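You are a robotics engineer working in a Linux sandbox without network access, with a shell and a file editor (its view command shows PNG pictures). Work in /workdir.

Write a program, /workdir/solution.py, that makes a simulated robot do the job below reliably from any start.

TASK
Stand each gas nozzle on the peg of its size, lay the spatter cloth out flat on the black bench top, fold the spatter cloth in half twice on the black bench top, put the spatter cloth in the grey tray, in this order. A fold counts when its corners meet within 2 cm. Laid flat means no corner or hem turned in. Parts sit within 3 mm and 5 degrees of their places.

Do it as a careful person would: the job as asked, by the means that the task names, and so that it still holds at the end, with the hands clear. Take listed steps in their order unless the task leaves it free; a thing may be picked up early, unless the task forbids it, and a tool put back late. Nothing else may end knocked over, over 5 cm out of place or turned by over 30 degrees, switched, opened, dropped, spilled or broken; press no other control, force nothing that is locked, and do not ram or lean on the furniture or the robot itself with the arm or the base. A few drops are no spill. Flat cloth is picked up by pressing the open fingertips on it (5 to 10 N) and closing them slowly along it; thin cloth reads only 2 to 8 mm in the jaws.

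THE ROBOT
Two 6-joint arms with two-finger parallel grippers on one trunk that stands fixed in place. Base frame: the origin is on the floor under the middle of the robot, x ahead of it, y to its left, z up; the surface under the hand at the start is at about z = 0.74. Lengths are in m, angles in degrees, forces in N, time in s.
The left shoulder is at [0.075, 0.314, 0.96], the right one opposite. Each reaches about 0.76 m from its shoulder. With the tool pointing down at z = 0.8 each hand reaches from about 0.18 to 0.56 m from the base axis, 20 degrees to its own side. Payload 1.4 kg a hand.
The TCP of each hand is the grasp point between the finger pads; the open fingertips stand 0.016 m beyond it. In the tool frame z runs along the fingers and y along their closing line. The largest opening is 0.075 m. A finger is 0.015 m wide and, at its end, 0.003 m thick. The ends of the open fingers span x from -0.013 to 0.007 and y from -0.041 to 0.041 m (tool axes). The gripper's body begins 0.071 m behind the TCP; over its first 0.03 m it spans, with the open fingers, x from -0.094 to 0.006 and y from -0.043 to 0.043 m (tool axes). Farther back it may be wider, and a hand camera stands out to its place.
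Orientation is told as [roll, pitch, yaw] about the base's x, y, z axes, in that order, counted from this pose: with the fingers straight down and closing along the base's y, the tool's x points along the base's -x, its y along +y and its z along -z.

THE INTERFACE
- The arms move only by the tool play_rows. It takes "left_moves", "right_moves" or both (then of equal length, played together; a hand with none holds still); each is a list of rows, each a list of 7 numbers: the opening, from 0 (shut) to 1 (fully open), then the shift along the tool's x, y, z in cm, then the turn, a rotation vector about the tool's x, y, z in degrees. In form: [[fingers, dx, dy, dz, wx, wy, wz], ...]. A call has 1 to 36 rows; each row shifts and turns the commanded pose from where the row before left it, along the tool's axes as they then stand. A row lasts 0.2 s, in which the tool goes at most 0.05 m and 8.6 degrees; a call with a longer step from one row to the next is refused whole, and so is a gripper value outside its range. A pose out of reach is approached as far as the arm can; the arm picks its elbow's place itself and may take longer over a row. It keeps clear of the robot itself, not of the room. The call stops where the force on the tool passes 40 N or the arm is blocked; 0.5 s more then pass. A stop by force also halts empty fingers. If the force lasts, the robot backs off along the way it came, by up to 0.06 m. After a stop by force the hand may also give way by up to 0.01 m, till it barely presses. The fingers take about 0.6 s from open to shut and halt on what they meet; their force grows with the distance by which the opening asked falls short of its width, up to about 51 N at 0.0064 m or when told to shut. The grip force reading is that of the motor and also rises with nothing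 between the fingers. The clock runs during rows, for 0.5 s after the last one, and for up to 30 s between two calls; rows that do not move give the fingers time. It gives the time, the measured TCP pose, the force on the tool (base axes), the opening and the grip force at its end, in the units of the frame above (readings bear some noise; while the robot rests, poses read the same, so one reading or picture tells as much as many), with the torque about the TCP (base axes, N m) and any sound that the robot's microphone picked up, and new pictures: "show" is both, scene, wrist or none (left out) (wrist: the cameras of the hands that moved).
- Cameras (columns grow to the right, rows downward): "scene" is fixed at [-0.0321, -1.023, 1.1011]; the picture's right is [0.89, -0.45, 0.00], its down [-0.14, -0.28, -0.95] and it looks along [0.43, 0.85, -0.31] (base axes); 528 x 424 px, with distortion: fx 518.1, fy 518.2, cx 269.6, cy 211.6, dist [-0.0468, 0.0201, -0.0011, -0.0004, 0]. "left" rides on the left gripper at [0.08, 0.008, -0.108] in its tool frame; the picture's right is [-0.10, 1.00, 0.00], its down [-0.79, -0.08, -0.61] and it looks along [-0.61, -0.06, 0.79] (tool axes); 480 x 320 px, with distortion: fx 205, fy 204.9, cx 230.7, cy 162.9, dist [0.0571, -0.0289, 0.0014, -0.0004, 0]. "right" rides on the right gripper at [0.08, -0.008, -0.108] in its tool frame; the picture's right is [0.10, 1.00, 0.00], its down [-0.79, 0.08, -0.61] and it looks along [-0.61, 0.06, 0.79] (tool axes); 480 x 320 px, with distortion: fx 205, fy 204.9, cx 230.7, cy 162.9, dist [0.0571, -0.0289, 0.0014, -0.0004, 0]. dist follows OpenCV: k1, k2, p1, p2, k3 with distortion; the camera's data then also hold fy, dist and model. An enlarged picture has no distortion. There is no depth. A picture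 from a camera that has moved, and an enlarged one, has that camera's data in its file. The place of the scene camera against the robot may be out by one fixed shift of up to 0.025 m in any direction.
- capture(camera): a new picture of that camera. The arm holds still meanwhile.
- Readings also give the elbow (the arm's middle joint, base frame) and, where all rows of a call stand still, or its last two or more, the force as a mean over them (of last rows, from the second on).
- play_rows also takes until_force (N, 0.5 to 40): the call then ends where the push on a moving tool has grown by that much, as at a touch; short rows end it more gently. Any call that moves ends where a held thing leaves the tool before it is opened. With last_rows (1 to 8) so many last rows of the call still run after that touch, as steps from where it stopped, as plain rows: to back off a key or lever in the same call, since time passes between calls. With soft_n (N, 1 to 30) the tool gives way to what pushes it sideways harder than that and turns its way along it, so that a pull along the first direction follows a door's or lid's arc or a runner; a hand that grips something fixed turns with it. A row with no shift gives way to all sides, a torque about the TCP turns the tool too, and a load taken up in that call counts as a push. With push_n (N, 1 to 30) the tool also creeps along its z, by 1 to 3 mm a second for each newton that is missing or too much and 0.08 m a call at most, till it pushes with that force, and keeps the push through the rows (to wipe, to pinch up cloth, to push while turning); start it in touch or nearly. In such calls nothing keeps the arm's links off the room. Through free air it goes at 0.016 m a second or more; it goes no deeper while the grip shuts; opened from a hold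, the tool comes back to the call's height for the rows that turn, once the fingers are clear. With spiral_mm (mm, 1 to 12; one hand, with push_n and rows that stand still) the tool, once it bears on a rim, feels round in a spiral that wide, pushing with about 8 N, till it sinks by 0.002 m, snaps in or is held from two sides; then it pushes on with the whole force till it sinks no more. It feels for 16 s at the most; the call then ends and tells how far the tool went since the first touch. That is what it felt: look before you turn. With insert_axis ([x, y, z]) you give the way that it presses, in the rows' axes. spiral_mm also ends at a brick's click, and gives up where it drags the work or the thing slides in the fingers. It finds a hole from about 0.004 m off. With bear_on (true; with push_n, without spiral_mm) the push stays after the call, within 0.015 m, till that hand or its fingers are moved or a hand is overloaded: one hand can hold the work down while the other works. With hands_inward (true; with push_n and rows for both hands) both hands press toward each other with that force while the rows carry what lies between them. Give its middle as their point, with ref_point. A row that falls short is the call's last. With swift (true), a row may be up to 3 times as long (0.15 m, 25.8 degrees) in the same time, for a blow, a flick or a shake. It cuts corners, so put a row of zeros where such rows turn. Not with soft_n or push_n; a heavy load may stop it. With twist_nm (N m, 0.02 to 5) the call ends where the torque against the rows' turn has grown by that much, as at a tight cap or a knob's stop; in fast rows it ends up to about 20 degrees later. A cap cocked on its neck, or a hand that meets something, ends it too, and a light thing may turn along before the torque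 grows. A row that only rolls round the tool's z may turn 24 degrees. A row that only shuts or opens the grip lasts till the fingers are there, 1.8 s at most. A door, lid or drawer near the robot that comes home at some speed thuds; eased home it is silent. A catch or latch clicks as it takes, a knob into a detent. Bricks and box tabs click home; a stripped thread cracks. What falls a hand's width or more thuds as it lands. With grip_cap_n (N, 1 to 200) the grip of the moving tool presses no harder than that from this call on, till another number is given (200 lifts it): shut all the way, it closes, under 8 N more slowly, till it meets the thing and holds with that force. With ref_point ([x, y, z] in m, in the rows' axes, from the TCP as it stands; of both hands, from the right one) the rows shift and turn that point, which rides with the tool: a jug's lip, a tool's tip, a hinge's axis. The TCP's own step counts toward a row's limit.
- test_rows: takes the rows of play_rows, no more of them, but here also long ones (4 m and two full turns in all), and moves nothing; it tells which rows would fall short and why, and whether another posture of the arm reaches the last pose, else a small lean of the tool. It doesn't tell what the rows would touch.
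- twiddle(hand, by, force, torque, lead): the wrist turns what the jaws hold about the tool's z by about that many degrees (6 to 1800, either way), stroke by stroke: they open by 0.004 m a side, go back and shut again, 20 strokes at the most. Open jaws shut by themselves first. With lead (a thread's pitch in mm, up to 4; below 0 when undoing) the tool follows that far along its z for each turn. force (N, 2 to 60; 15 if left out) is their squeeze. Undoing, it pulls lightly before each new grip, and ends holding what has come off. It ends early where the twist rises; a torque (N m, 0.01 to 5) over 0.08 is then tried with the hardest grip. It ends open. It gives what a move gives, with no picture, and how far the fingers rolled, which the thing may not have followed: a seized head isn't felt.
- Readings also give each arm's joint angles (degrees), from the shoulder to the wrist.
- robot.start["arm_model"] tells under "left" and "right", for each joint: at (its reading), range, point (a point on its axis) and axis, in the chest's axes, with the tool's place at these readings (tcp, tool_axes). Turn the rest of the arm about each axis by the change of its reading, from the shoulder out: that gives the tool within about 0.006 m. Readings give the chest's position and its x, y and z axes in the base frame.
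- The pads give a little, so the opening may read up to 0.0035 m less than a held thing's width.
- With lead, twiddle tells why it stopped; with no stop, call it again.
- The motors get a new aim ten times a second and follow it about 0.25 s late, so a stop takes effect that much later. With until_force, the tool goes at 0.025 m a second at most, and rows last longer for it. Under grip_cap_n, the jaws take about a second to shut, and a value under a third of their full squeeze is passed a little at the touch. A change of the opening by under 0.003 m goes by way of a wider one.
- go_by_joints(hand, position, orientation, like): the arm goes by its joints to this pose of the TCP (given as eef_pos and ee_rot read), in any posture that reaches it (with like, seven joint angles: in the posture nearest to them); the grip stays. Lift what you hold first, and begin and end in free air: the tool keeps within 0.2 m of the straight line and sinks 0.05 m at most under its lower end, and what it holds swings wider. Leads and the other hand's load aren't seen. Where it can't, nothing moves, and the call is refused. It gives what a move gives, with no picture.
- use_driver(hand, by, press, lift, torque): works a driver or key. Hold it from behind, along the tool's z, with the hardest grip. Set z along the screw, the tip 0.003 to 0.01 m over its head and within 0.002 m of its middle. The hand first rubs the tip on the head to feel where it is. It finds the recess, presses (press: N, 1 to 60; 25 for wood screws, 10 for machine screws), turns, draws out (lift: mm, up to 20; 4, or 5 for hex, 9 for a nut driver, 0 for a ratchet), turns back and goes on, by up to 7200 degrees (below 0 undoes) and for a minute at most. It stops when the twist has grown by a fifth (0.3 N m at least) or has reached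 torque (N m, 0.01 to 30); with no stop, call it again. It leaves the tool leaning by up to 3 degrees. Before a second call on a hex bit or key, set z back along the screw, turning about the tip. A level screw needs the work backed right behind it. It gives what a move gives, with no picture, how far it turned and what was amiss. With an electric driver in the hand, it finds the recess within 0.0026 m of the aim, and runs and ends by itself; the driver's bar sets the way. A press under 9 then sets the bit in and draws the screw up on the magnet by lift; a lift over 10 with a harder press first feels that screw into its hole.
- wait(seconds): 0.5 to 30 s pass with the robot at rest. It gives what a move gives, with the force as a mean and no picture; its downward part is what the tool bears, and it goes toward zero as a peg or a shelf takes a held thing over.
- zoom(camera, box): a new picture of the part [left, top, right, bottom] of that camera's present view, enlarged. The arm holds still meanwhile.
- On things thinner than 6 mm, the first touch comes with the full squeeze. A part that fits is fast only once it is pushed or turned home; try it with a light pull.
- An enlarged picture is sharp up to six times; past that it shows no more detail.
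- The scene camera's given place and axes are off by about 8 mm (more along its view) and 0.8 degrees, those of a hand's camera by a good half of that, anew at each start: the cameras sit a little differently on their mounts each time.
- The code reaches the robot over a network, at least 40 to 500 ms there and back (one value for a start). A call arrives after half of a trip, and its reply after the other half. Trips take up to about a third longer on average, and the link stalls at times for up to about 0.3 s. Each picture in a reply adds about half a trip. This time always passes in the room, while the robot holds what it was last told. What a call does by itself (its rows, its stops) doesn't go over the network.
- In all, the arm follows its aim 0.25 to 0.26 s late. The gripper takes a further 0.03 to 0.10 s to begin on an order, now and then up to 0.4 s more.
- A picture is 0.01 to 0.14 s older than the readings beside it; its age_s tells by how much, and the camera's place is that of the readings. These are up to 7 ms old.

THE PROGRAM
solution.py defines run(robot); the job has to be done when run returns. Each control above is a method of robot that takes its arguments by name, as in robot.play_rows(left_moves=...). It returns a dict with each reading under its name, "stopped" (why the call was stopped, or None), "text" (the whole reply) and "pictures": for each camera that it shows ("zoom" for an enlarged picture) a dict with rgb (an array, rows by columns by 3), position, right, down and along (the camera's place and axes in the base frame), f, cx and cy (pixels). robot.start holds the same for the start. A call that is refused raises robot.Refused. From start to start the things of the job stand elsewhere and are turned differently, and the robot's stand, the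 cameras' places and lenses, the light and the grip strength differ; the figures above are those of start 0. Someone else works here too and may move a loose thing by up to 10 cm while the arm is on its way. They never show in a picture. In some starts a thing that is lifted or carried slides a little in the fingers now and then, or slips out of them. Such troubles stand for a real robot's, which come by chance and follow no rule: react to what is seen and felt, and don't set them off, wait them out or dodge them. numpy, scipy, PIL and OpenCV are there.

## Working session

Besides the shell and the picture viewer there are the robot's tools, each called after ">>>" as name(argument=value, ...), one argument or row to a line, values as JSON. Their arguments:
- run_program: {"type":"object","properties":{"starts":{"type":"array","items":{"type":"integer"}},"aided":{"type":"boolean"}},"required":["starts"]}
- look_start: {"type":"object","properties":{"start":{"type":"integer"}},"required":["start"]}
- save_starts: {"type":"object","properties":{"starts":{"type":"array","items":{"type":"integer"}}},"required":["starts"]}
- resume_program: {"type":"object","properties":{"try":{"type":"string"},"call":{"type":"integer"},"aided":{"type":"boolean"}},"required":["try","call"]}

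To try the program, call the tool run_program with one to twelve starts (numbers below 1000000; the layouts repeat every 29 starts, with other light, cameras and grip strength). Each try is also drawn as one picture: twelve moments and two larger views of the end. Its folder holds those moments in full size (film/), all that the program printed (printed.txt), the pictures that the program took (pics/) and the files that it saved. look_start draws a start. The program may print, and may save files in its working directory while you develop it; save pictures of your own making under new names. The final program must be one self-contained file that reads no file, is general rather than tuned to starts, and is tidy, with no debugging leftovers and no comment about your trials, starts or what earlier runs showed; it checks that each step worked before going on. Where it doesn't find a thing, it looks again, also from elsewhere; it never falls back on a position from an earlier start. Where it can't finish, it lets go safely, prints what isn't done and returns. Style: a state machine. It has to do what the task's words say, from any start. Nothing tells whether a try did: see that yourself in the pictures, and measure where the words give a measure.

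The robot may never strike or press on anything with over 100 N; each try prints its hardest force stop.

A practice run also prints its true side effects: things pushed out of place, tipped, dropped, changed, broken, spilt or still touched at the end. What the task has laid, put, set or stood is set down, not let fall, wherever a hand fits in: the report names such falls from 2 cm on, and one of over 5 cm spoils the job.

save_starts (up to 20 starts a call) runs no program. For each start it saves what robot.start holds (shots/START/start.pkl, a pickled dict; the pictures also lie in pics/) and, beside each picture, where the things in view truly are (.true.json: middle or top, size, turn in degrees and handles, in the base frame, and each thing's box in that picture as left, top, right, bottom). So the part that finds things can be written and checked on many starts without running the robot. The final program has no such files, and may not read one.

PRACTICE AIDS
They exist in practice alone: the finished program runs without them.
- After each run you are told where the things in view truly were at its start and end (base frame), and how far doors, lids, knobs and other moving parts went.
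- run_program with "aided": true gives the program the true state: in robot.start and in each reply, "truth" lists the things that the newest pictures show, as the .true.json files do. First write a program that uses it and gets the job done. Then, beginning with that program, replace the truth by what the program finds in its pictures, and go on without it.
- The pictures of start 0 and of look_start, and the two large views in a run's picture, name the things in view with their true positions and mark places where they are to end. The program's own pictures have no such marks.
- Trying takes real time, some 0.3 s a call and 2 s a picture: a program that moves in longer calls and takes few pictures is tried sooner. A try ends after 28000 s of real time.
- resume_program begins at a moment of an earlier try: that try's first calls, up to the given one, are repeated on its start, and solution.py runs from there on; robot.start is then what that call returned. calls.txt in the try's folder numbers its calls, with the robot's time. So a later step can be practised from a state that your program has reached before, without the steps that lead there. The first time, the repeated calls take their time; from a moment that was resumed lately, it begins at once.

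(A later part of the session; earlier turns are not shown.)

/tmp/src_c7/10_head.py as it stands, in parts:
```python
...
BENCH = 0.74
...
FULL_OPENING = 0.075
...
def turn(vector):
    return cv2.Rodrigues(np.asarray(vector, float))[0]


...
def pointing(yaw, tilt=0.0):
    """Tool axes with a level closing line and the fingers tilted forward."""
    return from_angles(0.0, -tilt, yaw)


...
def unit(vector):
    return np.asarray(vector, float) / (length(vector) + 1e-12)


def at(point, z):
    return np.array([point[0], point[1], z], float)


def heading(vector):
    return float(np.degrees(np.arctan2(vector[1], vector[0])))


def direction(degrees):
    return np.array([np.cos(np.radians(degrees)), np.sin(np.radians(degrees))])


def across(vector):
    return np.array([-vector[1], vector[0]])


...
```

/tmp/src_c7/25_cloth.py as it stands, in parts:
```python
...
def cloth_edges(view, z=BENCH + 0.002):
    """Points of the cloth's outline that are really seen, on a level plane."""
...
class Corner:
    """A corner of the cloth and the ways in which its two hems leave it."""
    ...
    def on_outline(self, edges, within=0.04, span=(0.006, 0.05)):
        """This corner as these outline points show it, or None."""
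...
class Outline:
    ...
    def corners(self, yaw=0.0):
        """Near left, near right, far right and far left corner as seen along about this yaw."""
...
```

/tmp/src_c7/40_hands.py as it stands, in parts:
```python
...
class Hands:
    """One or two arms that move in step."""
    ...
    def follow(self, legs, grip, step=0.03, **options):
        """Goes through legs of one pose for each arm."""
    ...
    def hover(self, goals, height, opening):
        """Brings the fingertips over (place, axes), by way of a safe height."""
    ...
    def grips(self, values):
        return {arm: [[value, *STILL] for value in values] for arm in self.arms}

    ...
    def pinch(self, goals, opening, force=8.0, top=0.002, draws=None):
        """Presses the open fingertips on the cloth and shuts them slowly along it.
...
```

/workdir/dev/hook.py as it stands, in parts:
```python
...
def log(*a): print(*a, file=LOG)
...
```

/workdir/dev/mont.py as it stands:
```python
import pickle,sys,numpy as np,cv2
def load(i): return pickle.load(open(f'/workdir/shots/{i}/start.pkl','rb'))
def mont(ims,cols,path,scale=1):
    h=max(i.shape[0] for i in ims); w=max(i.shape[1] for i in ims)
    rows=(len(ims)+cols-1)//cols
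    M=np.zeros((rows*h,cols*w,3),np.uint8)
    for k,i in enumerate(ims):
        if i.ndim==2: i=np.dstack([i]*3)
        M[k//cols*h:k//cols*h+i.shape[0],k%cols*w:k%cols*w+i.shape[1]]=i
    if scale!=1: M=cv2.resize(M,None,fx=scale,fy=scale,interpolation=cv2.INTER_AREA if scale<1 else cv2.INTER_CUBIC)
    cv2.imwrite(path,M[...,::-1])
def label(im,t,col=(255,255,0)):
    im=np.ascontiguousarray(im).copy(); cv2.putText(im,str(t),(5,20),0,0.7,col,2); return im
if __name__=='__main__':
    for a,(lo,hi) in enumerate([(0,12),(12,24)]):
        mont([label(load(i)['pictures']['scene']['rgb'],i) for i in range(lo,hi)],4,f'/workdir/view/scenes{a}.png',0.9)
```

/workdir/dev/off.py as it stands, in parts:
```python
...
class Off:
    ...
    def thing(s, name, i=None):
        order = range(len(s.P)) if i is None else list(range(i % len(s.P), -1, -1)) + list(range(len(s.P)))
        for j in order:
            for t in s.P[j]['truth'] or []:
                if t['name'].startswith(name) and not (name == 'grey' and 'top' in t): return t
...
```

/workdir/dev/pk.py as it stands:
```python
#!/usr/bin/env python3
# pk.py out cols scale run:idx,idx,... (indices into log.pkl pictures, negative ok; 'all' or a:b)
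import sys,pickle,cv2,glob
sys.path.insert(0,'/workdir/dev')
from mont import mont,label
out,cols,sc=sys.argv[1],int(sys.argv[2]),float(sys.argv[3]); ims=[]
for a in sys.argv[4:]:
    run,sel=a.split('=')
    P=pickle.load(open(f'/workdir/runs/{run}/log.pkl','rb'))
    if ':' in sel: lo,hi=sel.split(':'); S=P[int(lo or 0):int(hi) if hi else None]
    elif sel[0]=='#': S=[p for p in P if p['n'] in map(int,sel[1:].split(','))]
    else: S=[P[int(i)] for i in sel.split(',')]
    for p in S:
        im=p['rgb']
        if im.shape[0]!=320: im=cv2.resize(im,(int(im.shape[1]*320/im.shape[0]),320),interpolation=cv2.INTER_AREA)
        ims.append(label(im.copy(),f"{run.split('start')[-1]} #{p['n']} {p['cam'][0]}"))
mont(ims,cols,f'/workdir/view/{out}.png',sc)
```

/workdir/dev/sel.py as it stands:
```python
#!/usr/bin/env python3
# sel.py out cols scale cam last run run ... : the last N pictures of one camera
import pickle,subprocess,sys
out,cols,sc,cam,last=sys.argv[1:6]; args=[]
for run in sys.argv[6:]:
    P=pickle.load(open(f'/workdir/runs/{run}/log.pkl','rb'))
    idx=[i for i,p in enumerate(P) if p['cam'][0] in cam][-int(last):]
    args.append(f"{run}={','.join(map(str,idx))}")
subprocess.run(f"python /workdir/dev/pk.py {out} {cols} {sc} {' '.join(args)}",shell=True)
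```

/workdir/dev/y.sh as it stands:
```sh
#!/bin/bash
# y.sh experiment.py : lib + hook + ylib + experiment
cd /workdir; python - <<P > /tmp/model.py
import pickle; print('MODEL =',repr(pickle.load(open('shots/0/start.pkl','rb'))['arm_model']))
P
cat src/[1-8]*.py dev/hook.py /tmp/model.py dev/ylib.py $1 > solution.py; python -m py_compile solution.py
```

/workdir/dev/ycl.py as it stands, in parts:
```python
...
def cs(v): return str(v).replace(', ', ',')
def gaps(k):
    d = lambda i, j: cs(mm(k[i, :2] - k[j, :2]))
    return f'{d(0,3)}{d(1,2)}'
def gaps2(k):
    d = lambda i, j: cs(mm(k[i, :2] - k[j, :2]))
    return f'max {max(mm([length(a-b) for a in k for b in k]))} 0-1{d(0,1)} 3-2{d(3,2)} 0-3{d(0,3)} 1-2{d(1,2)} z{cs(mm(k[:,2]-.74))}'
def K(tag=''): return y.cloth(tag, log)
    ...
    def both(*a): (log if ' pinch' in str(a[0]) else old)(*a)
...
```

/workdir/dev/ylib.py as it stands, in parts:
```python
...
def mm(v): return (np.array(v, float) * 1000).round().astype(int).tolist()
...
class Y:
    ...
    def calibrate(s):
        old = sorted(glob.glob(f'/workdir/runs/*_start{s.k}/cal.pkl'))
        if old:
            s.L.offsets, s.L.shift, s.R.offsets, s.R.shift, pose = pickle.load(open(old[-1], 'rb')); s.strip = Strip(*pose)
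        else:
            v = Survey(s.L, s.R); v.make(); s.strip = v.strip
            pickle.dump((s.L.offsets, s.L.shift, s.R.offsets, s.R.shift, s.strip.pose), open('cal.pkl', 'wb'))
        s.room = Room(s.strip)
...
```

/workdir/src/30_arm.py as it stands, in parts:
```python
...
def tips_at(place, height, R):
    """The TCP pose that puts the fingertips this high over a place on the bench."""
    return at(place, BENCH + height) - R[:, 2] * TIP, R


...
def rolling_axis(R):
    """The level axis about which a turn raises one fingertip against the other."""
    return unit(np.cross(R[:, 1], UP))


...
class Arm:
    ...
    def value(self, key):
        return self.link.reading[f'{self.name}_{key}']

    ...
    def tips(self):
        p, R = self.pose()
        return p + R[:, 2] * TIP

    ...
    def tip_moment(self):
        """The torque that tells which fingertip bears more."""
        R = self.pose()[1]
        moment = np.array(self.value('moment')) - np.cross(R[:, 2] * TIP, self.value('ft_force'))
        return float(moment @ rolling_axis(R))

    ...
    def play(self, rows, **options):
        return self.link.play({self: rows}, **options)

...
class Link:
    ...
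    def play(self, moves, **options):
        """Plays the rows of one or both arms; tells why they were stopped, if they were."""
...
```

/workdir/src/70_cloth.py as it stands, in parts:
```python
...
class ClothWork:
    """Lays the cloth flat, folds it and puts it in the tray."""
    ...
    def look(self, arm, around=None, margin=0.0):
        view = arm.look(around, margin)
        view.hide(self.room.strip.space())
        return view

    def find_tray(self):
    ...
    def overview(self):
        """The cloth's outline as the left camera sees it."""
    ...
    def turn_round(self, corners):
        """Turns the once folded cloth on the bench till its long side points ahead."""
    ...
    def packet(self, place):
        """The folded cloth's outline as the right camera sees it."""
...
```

View /workdir/view/a.png

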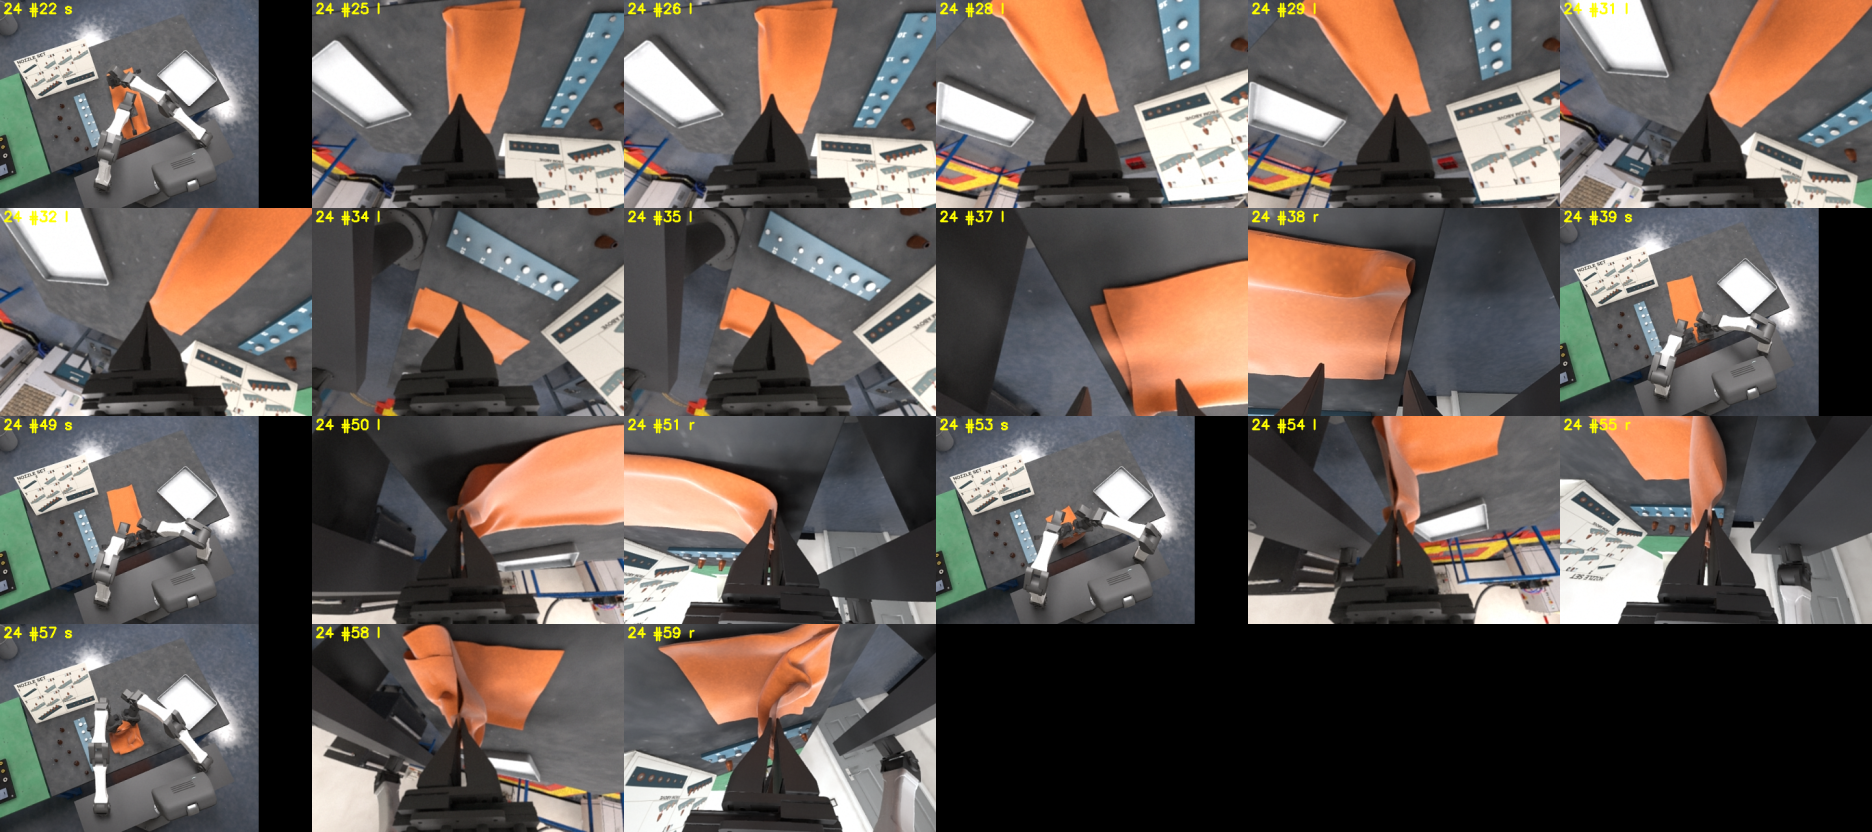

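```bash
cd /workdir; grep -n -A1 "^#\(4[7-9]\|5[0-9]\|6[0-2]\) " runs/057_start24/log.txt | grep -v capture | grep -v "^--" | cut -c1-520;  python dev/pk.py a 3 1.2 057_start24=#50,54,58,51,55,59
```

```text
56:#47 t=241.0 play_rows {'left_moves': 3, 'right_moves': 3} | l [0.3127, 0.063, 0.7596] [2.8, -26.0, -96.3] F[-0.1, -0.3, -0.2] w0.0026 50.4 | r [0.3014, -0.0582, 0.7612] [-1.3, -27.3, 82.7] F[-1.7, -0.3, 2.6] w0.0044 10.0
57:#47 pinch [('l', 2.6), ('r', 4.4)]
58-   tips off [[29, -11, 3], [24, -2, 2]]
60:#48 t=242.7 play_rows {'left_moves': 4, 'right_moves': 4} | l [0.3142, 0.0634, 0.8013] [-0.9, -23.3, -94.6] F[0.1, 1.1, -1.4] w0.0026 49.8 | r [0.3006, -0.0598, 0.8003] [0.2, -25.6, 82.1] F[0.6, 1.0, -1.8] w0.0043 9.0
62:#49 up sides [381, 11, 395, 35] c0 [314, 67, 42] 0.48 77
63-   corners [[314, 67, 782], [692, 43, 741], [702, 48, 743], [314, 64, 817]]
66:#48 up [42,1,3,77]
67:#52 t=247.8 play_rows {'left_moves': 15, 'right_moves': 15} | l [0.3326, 0.0585, 0.956] [0.5, -23.9, -94.7] F[0.7, -0.4, 1.2] w0.0026 49.8 | r [0.3195, -0.0651, 0.9579] [-0.5, -27.1, 81.5] F[0.3, 0.9, 0.9] w0.0043 9.3
69:#53 drawn sides [270, 13, 302, 35] c0 [332, 60, 197] 0.27 232
70-   corners [[332, 60, 937], [515, 89, 741], [525, 97, 743], [332, 59, 972]]
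73-drawn [515, 89, 741] [525, 97, 743]
74:#56 t=253.1 play_rows {'left_moves': 15, 'right_moves': 15} | l [0.4463, 0.0916, 0.8612] [-21.4, -21.7, -86.3] F[-2.3, 0.1, 0.0] w0.0026 49.9 | r [0.4462, -0.0381, 0.8545] [23.0, -24.3, 72.5] F[-5.3, -1.3, -0.1] w0.0041 8.2 {'left hand out of reach, approached as far as the arm can': 'row 15 (row 15: joint 4 at its end (1 is at the shoulder); short by 0.017 m and 2.0 degrees)'}
76:#57 down sides [134, 13, 158, 34] c0 [443, 93, 103] 0.27 135
77-   corners [[443, 93, 843], [529, 86, 741], [540, 92, 743], [454, 91, 875]]
80:#60 t=255.7 play_rows {'left_moves': 7, 'right_moves': 7} | l [0.4481, 0.0901, 0.8544] [-21.9, -21.9, -86.0] F[0.2, -0.2, 0.0] w0.0026 50.2 | r [0.4508, -0.0392, 0.8444] [24.9, -24.0, 71.9] F[-5.1, -0.9, 0.1] w0.0041 7.9 {'left hand out of reach, approached as far as the arm can': 'row 1 (row 1: joint 4 at its end (1 is at the shoulder); short by 0.007 m and 1.0 degrees)'}
81:#61 t=256.7 play_rows {'left_moves': 6, 'right_moves': 6} | l [0.448, 0.089, 0.8467] [-22.7, -22.0, -85.6] F[-5.3, 1.2, -0.2] w0.0026 49.7 | r [0.4529, -0.0387, 0.8333] [26.1, -23.7, 71.0] F[2.5, 1.6, 0.5] w0.0041 8.1 {'left hand out of reach, approached as far as the arm can': 'row 1 (row 1: joint 4 at its end (1 is at the shoulder); short by 0.007 m and 1.0 degrees)'}
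82:#62 t=257.7 play_rows {'left_moves': 6, 'right_moves': 6} | l [0.4499, 0.0884, 0.8395] [-23.0, -21.8, -85.4] F[-5.2, 1.0, -0.4] w0.0026 49.9 | r [0.456, -0.0397, 0.8228] [27.8, -23.7, 70.7] F[-4.8, -1.3, -0.3] w0.0041 8.5 {'left hand out of reach, approached as far as the arm can': 'row 1 (row 1: joint 4 at its end (1 is at the shoulder); short by 0.007 m and 1.0 degrees)'}
83:#62 TROUBLE the hands do not get to their places
84-Traceback (most recent call last):
```

View /workdir/view/a.png

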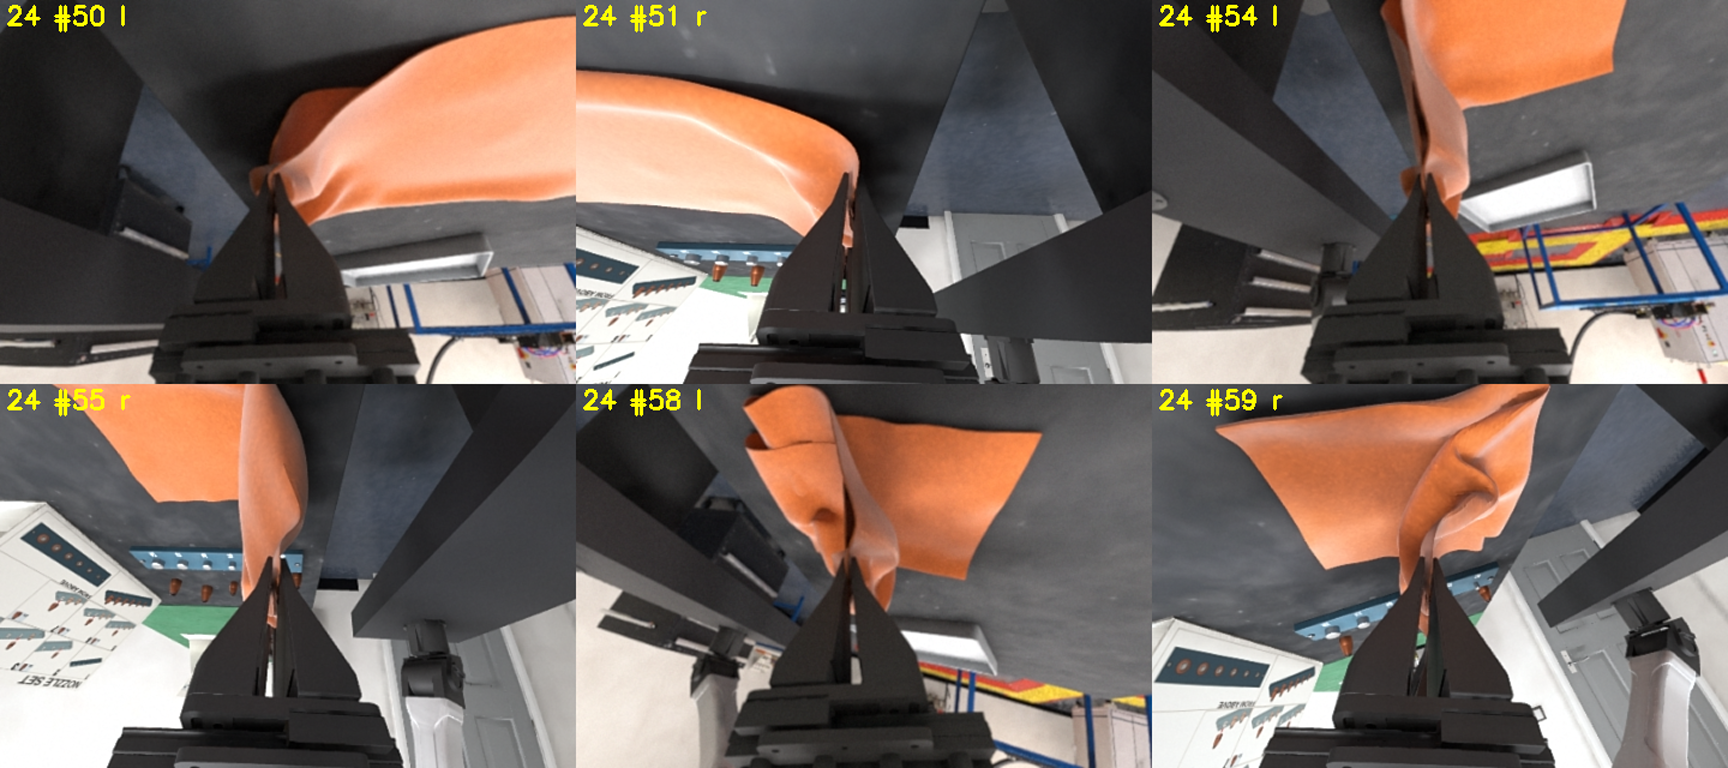

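```bash
cd /workdir; cat > dev/y13.py <<'E'
exec(open('/workdir/dev/ycl.py').read())
def variant(tag, options):
    f = f'/workdir/dev/var_{tag}.txt'; n = int(open(f).read()) if os.path.exists(f) else 0
    open(f, 'w').write(str(n + 1)); both('variant', options[n % len(options)]); return options[n % len(options)]
def fold2(W, c, op, bite, side, roll, rise=.002, top=.26, tilt=25, hend=.02):
    H, arms = W.hands, W.arms
    ends = [c[0], c[1]]; way = unit(ends[0].ways[1] + ends[1].ways[1]); left = across(way); yaw = heading(way)
    axes = [pointing(yaw - 90 * a.side, tilt) for a in arms]
    place = lambda e, a: e.p + way * (bite - op / 2) - left * a.side * side
    H.hover([(place(e, a), R) for e, a, R in zip(ends, arms, axes)], .06, op)
    for k, a in enumerate(arms):
        ends[k] = ends[k].on_outline(cloth_edges(W.look(a, [at(ends[k].p, BENCH)], .07), BENCH + .002), .04) or ends[k]
    log('ends', mm([e.p for e in ends]), mm(K()))
    pr = Hands.press
    def press(*a):
        r = pr(*a); [a.look([a.tips()], .04) for a in arms]; both('pressed', [(a.value('ft_force')[2], round(a.tip_moment(), 2)) for a in arms]); return r
    Hands.press = press
    H.pinch([(place(e, a), turn(rolling_axis(R) * rise / op * np.sign(R[:2, 1] @ way)) @ R) for e, a, R in zip(ends, arms, axes)], op, 9, .002, [way * 1.0] * 2)
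    Hands.press = pr
    t0 = [a.tips()[:2] for a in arms]; depth = [(t - e.p) @ way for t, e in zip(t0, ends)]; ins = [(e.p - t) @ left * a.side for t, e, a in zip(t0, ends, arms)]
    both('depth', mm(depth), mm(ins))
    def see(tag):
        k = K(tag); y.views = [W.look(a) for a in arms]; return k
    def leg(ps, h, r=0, swing=0):
        return [tips_at(p, h, turn([0, 0, np.radians(swing)]) @ turn(at(left, 0) * np.radians(r)) @ R) for p, R in zip(ps, axes)]
    H.go([leg(t0, .05)], 0, .015); both(f'#{y.spy.n} up', cs(mm(K('up')[:, 2] - .74)), mm(y.L.tips()[2] - BENCH)); [a.look([a.tips()], .05) for a in arms]
    H.go([leg(t0, top), leg([t + way * .02 for t in t0], .18), leg([t + way * .07 for t in t0], .15)], 0, .02); k = see('drawn')
    far = []
    for a, t, v in zip(arms, t0, y.views):
        g = Corner(t + way * .21 + left * a.side * side, [-left * a.side, -way])
        far.append(g.on_outline(cloth_edges(v, BENCH + .002), .08, (.01, .06)))
    both('drawn', mm(k[1]), mm(k[2]), [f and mm(f.p) for f in far])
    far[0] = far[0].p if far[0] else k[2, :2]; far[1] = far[1].p if far[1] else far[0] - left * .18
    l2 = unit(far[0] - far[1]); w2 = -across(l2); swing = heading(w2) - yaw
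    d = np.mean(depth); r = .22 - d
    goal = [far[0] - w2 * depth[0] - l2 * (ins[0] + .004)]; goal.append(goal[0] - l2 * ((t0[0] - t0[1]) @ left) + w2 * (depth[0] - depth[1]))
    legs = [leg([g - w2 * r * (1 - np.sin(a)) for g in goal], hend + (r - .025) * np.cos(a), roll * (a / 1.57) ** 3, swing) for a in np.radians([30, 47, 62, 76, 90])]
    H.go(legs[:3], 0, .02); see('down')
    H.go(legs[3:], 0, .015); both(f'#{y.spy.n} held', gaps2(see('held')), mm(goal), round(swing))
    H.play(H.grips([.08, .16, .25, .25])); see('open')
    H.follow([leg([g + w2 * .025 for g in goal], hend + .045, roll / 2, swing), leg([g + w2 * .025 for g in goal], .12, 0)], .25, .012); k = see('end'); both('f2', gaps2(k), mm(y.spy.thing('spatter')['top_z'] - .74))
    return k
def go(y):
    y.calibrate(); W = ClothWork(y.L, y.R, y.room)
    k = K()
    if abs(k[0, 0] - k[1, 0]) < .2:
        W.find_tray(); W.turn_round(W.overview().corners()); k = K(); both(f'#{y.spy.n} turned', gaps(k), mm(k))
    way = unit((k[1] - k[0])[:2]); left = across(way); p = k[0, :2] + left * .01
    c = [Corner(p, [-left, way]), Corner(p - left * .18, [left, way])]
    k = fold2(W, c, *variant('y13', [(.055, .044, .02, 15)]))
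    W.packet(k[0, :2] - [.11, .08])
E
dev/y.sh dev/y13.py; rm -f dev/var_y13.txt
```

```text
(no output)
```

>>> resume_program(
  try="057_start24",
  call=22,
  aided=true,
)

```text
start 24: the program ran to its end; ended at 78 s after 23 calls; force stops 0; side effects: none; picture: runs/058_start24/film.png
truly, at the start (base frame, m): ten millimetre gas nozzle middle [0.445, 0.476, 0.756], turned -54.0 degrees; thirteen millimetre gas nozzle middle [0.465, 0.385, 0.758], turned 42.0 degrees; sixteen millimetre gas nozzle middle [0.304, 0.328, 0.759], turned -142.0 degrees; nineteen millimetre gas nozzle middle [0.616, 0.382, 0.761], turned 107.0 degrees; twenty-two millimetre gas nozzle middle [0.546, 0.419, 0.762], turned 110.0 degrees; twenty-five millimetre gas nozzle middle [0.381, 0.366, 0.763], turned -153.0 degrees; spatter cloth middle [0.501, -0.042, 0.745], its own corners [[0.464, -0.07, 0.744], [0.352, -0.252, 0.741], [0.384, -0.123, 0.742], [0.686, 0.163, 0.765]], 52% lying open; black bench top top [0.6, -0.03, 0.74], turned -90.0 degrees; grey tray top [0.484, -0.429, 0.744], turned -70.0 degrees; grey tray middle [0.484, -0.429, 0.757], turned -70.0 degrees; wide bush middle [0.445, 0.79, 0.757], turned -90.0 degrees
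truly, at the end (base frame, m): ten millimetre gas nozzle middle [0.445, 0.476, 0.756], turned -54.0 degrees; thirteen millimetre gas nozzle middle [0.465, 0.385, 0.758], turned 42.0 degrees; sixteen millimetre gas nozzle middle [0.304, 0.328, 0.759], turned -142.0 degrees; nineteen millimetre gas nozzle middle [0.616, 0.382, 0.761], turned 107.0 degrees; twenty-two millimetre gas nozzle middle [0.546, 0.419, 0.762], turned 110.0 degrees; twenty-five millimetre gas nozzle middle [0.381, 0.366, 0.763], turned -153.0 degrees; spatter cloth middle [0.452, -0.022, 0.749], its own corners [[0.379, -0.041, 0.755], [0.659, -0.112, 0.741], [0.544, -0.1, 0.743], [0.377, 0.084, 0.741]], 40% lying open; black bench top top [0.6, -0.03, 0.74], turned -90.0 degrees; grey tray top [0.484, -0.429, 0.744], turned -70.0 degrees; nozzle leaflet middle [0.811, 0.309, 0.873], turned -92.0 degrees; grey tray middle [0.484, -0.429, 0.757], turned -70.0 degrees
#22 turned [5,-109][116,-11] [[378, -26, 828], [659, -111, 741], [543, -100, 743], [373, 83, 741]]
variant (0.055, 0.044, 0.02, 15)
#23 TROUBLE a move was stopped: stopped in row 3 (left hand): the arm was blocked (arm near the other arm); the commanded pose is now the measured one
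real 191
```

```bash
cd /workdir; python dev/sel.py a 4 0.9 lr 16 058_start24; head -3 runs/057_start24/calls.txt; grep -n -m3 "" runs/058_start24/calls.txt; sed -n 20,24p runs/057_start24/calls.txt | cut -c1-100
```

```text
1 0.2 s capture
2 0.7 s capture
3 2.6 s play_rows
1:1 0.2 s capture
2:2 0.7 s capture
3:3 2.6 s play_rows
20 32.5 s play_rows
21 41.0 s play_rows
22 42.4 s play_rows
23 45.3 s play_rows
24 48.0 s play_rows
```

View /workdir/view/a.png

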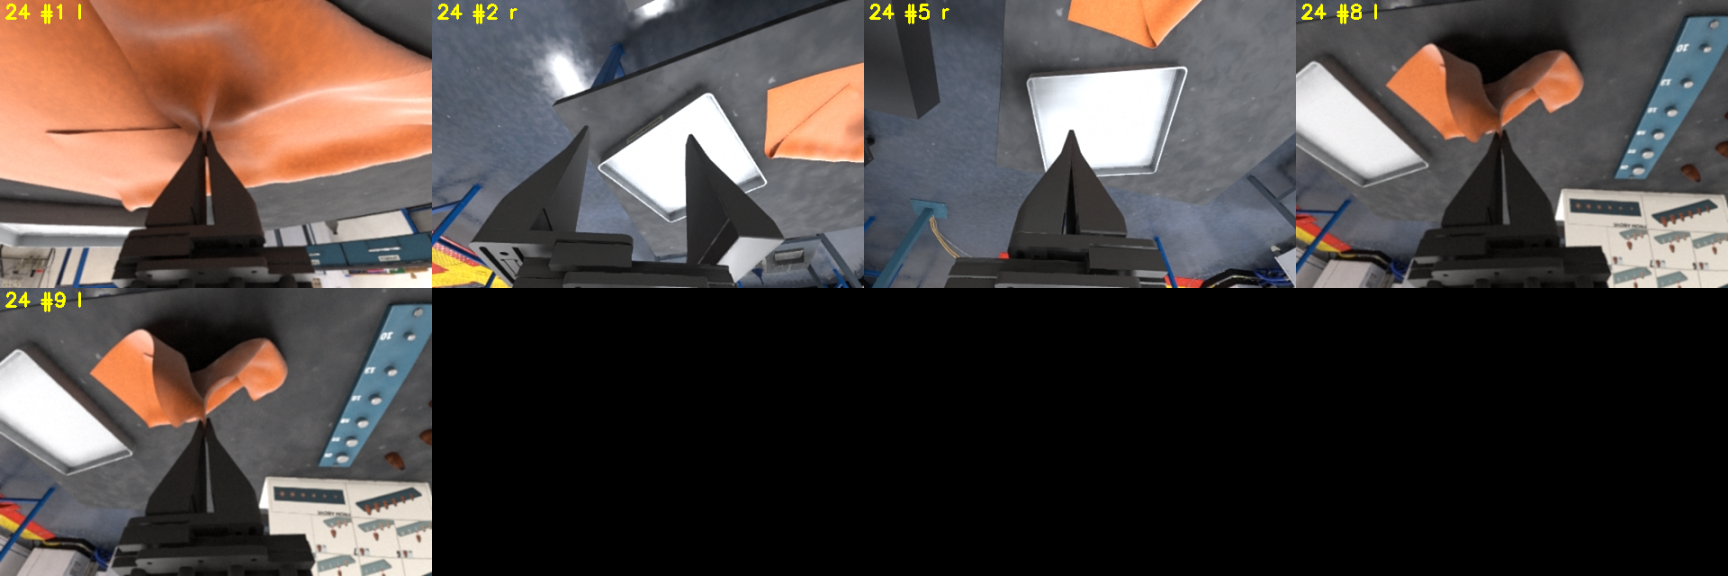

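>>> resume_program(
  try="057_start24",
  call=112,
  aided=true,
)

```text
start 24: the program ran to its end; ended at 274 s after 50 calls; force stops 0; side effects: none; picture: runs/059_start24/film.png
truly, at the start (base frame, m): ten millimetre gas nozzle middle [0.445, 0.476, 0.756], turned -54.0 degrees; thirteen millimetre gas nozzle middle [0.465, 0.385, 0.758], turned 42.0 degrees; sixteen millimetre gas nozzle middle [0.304, 0.328, 0.759], turned -142.0 degrees; nineteen millimetre gas nozzle middle [0.616, 0.382, 0.761], turned 107.0 degrees; twenty-two millimetre gas nozzle middle [0.546, 0.419, 0.762], turned 110.0 degrees; twenty-five millimetre gas nozzle middle [0.381, 0.366, 0.763], turned -153.0 degrees; spatter cloth middle [0.501, -0.042, 0.745], its own corners [[0.464, -0.07, 0.744], [0.352, -0.252, 0.741], [0.384, -0.123, 0.742], [0.686, 0.163, 0.765]], 52% lying open; black bench top top [0.6, -0.03, 0.74], turned -90.0 degrees; grey tray top [0.484, -0.429, 0.744], turned -70.0 degrees; grey tray middle [0.484, -0.429, 0.757], turned -70.0 degrees; wide bush middle [0.445, 0.79, 0.757], turned -90.0 degrees
truly, at the end (base frame, m): ten millimetre gas nozzle middle [0.445, 0.476, 0.756], turned -54.0 degrees; thirteen millimetre gas nozzle middle [0.465, 0.385, 0.758], turned 42.0 degrees; sixteen millimetre gas nozzle middle [0.304, 0.328, 0.759], turned -142.0 degrees; nineteen millimetre gas nozzle middle [0.616, 0.382, 0.761], turned 107.0 degrees; twenty-two millimetre gas nozzle middle [0.546, 0.419, 0.762], turned 110.0 degrees; twenty-five millimetre gas nozzle middle [0.381, 0.366, 0.763], turned -153.0 degrees; spatter cloth middle [0.429, 0.001, 0.746], its own corners [[0.469, 0.072, 0.755], [0.516, 0.075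, 0.741], [0.527, 0.082, 0.743], [0.546, 0.094, 0.741]], 28% lying open; black bench top top [0.6, -0.03, 0.74], turned -90.0 degrees; grey tray top [0.484, -0.429, 0.744], turned -70.0 degrees; wide bush middle [0.445, 0.79, 0.757], turned -90.0 degrees
variant (0.055, 0.044, 0.02, 15)
pressed [(9.4, 0.04), (10.1, -0.1)]
#22 pinch [('l', 3.1), ('r', 8.3)]
depth [43, 41] [26, 24]
#23 up [41,1,3,76] 43
drawn [517, 75, 741] [527, 81, 743] [None, None]
#35 held max 61 0-1[-29,-6] 3-2[-31,-15] 0-3[-8,3] 1-2[-10,-6] z[19,1,3,53] [[481, 56], [471, -56]] 0
f2 max 81 0-1[-47,-3] 3-2[19,12] 0-3[-77,-22] 1-2[-11,-7] z[15,1,3,1] 36
real 203
```

```bash
cd /workdir; python dev/sel.py a 4 0.9 lr 16 059_start24
```

```text
(no output)
```

View /workdir/view/a.png

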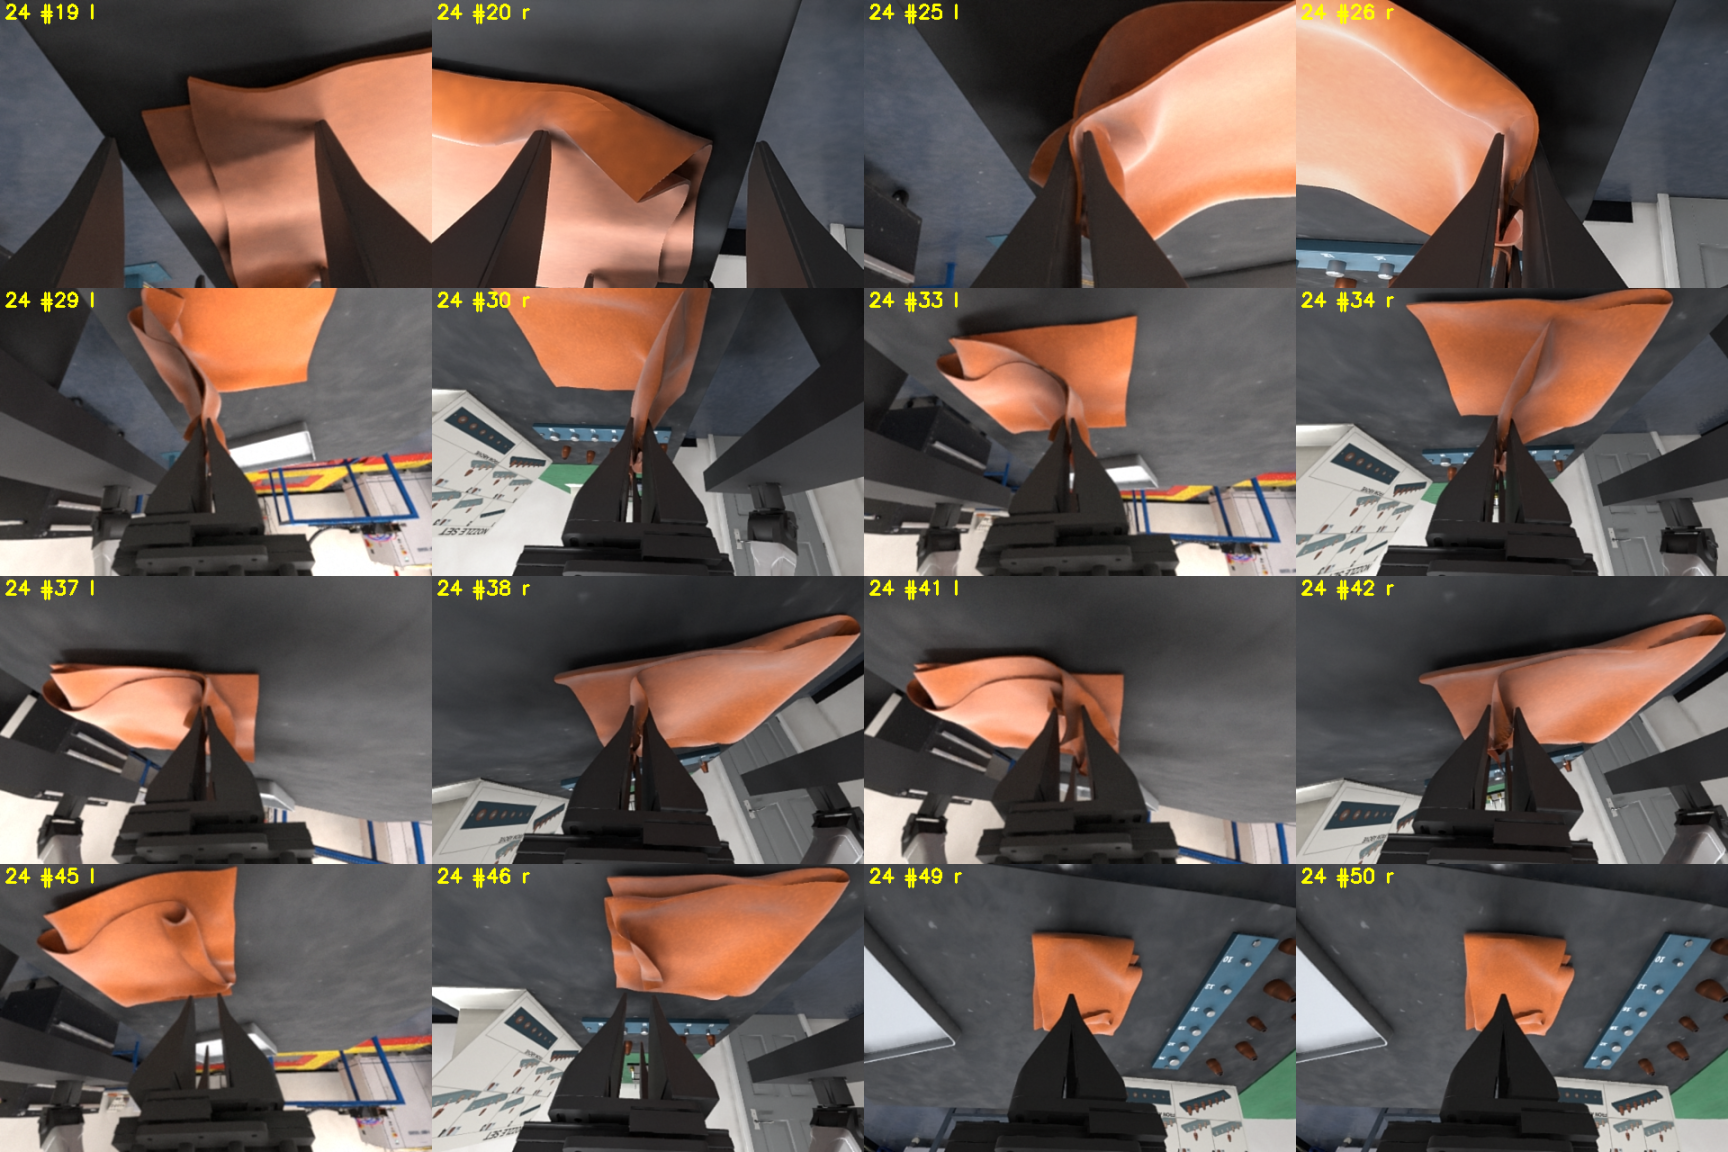

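```bash
cd /workdir; cat > dev/y14.py <<'E'
exec(open('/workdir/dev/ycl.py').read())
def variant(tag, options):
    f = f'/workdir/dev/var_{tag}.txt'; n = int(open(f).read()) if os.path.exists(f) else 0
    open(f, 'w').write(str(n + 1)); both('variant', options[n % len(options)]); return options[n % len(options)]
def go(y):
    hend, short, roll, op, back = variant('y14', [(.055, .008, 10, .075, 0), (.035, .004, 0, .06, .02), (.05, -.01, 0, .075, .0)])
    y.calibrate(); W = ClothWork(y.L, y.R, y.room); H, arms = W.hands, W.arms
    for a in arms: a.grip = 0.0
    goal = [np.array([.475, .054]), np.array([.465, -.062])]; yaw = -5.8; way = direction(yaw); left = across(way)
    axes = [pointing(yaw - 90 * a.side, 25) for a in arms]
    def leg(d, h, r=0): return [tips_at(p + way * d, h, turn(at(left, 0) * np.radians(r)) @ R) for p, R in zip(goal, axes)]
    def see(tag): k = K(tag); y.L.look([y.L.tips()], .06); return k
    H.go([leg(-short, hend, roll)], 0, .015); both('held', gaps2(see('held')))
    H.follow([leg(-short - back, hend + .003, roll)], op / FULL_OPENING, .02); H.play(H.grips([op / FULL_OPENING] * 2)); both('open', gaps2(see('open')))
    H.follow([leg(-short - back, .13)], op / FULL_OPENING, .02); k = see('end'); both('f2', gaps2(k), mm(y.spy.thing('spatter')['top_z'] - .74))
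E
dev/y.sh dev/y14.py; rm -f dev/var_y14.txt; grep -n "^14[3-8] " runs/059_start24/calls.txt
```

```text
143:143 243.1 s play_rows
144:144 243.4 s capture
145:145 243.8 s capture
146:146 244.3 s capture
147:147 246.6 s play_rows
148:148 246.9 s capture
```

>>> resume_program(
  try="059_start24",
  call=146,
  aided=true,
)

```text
start 24: the program ran to its end; ended at 254 s after 12 calls; force stops 0; side effects: spatter cloth is still touched; picture: runs/060_start24/film.png
truly, at the start (base frame, m): ten millimetre gas nozzle middle [0.445, 0.476, 0.756], turned -54.0 degrees; thirteen millimetre gas nozzle middle [0.465, 0.385, 0.758], turned 42.0 degrees; sixteen millimetre gas nozzle middle [0.304, 0.328, 0.759], turned -142.0 degrees; nineteen millimetre gas nozzle middle [0.616, 0.382, 0.761], turned 107.0 degrees; twenty-two millimetre gas nozzle middle [0.546, 0.419, 0.762], turned 110.0 degrees; twenty-five millimetre gas nozzle middle [0.381, 0.366, 0.763], turned -153.0 degrees; spatter cloth middle [0.501, -0.042, 0.745], its own corners [[0.464, -0.07, 0.744], [0.352, -0.252, 0.741], [0.384, -0.123, 0.742], [0.686, 0.163, 0.765]], 52% lying open; black bench top top [0.6, -0.03, 0.74], turned -90.0 degrees; grey tray top [0.484, -0.429, 0.744], turned -70.0 degrees; grey tray middle [0.484, -0.429, 0.757], turned -70.0 degrees; wide bush middle [0.445, 0.79, 0.757], turned -90.0 degrees
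truly, at the end (base frame, m): ten millimetre gas nozzle middle [0.445, 0.476, 0.756], turned -54.0 degrees; thirteen millimetre gas nozzle middle [0.465, 0.385, 0.758], turned 42.0 degrees; sixteen millimetre gas nozzle middle [0.304, 0.328, 0.759], turned -142.0 degrees; nineteen millimetre gas nozzle middle [0.616, 0.382, 0.761], turned 107.0 degrees; twenty-two millimetre gas nozzle middle [0.546, 0.419, 0.762], turned 110.0 degrees; twenty-five millimetre gas nozzle middle [0.381, 0.366, 0.763], turned -153.0 degrees; spatter cloth middle [0.421, -0.014, 0.761], its own corners [[0.478, 0.018, 0.771], [0.517, 0.074, 0.741], [0.527, 0.08, 0.743], [0.558, 0.001, 0.758]], 26% lying open; black bench top top [0.6, -0.03, 0.74], turned -90.0 degrees; grey tray top [0.484, -0.429, 0.744], turned -70.0 degrees; grey tray middle [0.484, -0.429, 0.757], turned -70.0 degrees; nozzle leaflet middle [0.811, 0.309, 0.873], turned -92.0 degrees
variant (0.055, 0.008, 10, 0.075, 0)
held max 100 0-1[-44,-7] 3-2[-49,-16] 0-3[-5,2] 1-2[-10,-7] z[54,1,3,89]
open max 78 0-1[-65,-16] 3-2[-69,-14] 0-3[-6,-8] 1-2[-10,-6] z[8,1,3,32]
f2 max 85 0-1[-40,-57] 3-2[31,-78] 0-3[-81,15] 1-2[-10,-6] z[29,1,3,18] 141
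real 119
```

>>> resume_program(
  try="059_start24",
  call=146,
  aided=true,
)

```text
start 24: the program ran to its end; ended at 255 s after 12 calls; force stops 0; side effects: none; picture: runs/061_start24/film.png
truly, at the start (base frame, m): ten millimetre gas nozzle middle [0.445, 0.476, 0.756], turned -54.0 degrees; thirteen millimetre gas nozzle middle [0.465, 0.385, 0.758], turned 42.0 degrees; sixteen millimetre gas nozzle middle [0.304, 0.328, 0.759], turned -142.0 degrees; nineteen millimetre gas nozzle middle [0.616, 0.382, 0.761], turned 107.0 degrees; twenty-two millimetre gas nozzle middle [0.546, 0.419, 0.762], turned 110.0 degrees; twenty-five millimetre gas nozzle middle [0.381, 0.366, 0.763], turned -153.0 degrees; spatter cloth middle [0.501, -0.042, 0.745], its own corners [[0.464, -0.07, 0.744], [0.352, -0.252, 0.741], [0.384, -0.123, 0.742], [0.686, 0.163, 0.765]], 52% lying open; black bench top top [0.6, -0.03, 0.74], turned -90.0 degrees; grey tray top [0.484, -0.429, 0.744], turned -70.0 degrees; grey tray middle [0.484, -0.429, 0.757], turned -70.0 degrees; wide bush middle [0.445, 0.79, 0.757], turned -90.0 degrees
truly, at the end (base frame, m): ten millimetre gas nozzle middle [0.445, 0.476, 0.756], turned -54.0 degrees; thirteen millimetre gas nozzle middle [0.465, 0.385, 0.758], turned 42.0 degrees; sixteen millimetre gas nozzle middle [0.304, 0.328, 0.759], turned -142.0 degrees; nineteen millimetre gas nozzle middle [0.616, 0.382, 0.761], turned 107.0 degrees; twenty-two millimetre gas nozzle middle [0.546, 0.419, 0.762], turned 110.0 degrees; twenty-five millimetre gas nozzle middle [0.381, 0.366, 0.763], turned -153.0 degrees; spatter cloth middle [0.427, 0.0, 0.747], its own corners [[0.443, 0.072, 0.748], [0.517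, 0.075, 0.741], [0.527, 0.081, 0.743], [0.472, 0.037, 0.764]], 26% lying open; black bench top top [0.6, -0.03, 0.74], turned -90.0 degrees; grey tray top [0.484, -0.429, 0.744], turned -70.0 degrees; grey tray middle [0.484, -0.429, 0.757], turned -70.0 degrees; nozzle leaflet middle [0.811, 0.309, 0.873], turned -92.0 degrees
variant (0.035, 0.004, 0, 0.06, 0.02)
held max 85 0-1[-38,-6] 3-2[-48,-14] 0-3[0,2] 1-2[-10,-6] z[37,1,3,72]
open max 85 0-1[-75,1] 3-2[-57,-43] 0-3[-28,38] 1-2[-10,-6] z[8,1,3,21]
f2 max 85 0-1[-74,-3] 3-2[-55,-44] 0-3[-29,35] 1-2[-10,-6] z[8,1,3,24] 49
real 34
```

```bash
cd /workdir; python dev/sel.py a 3 1 l 3 060_start24 061_start24
```

```text
(no output)
```

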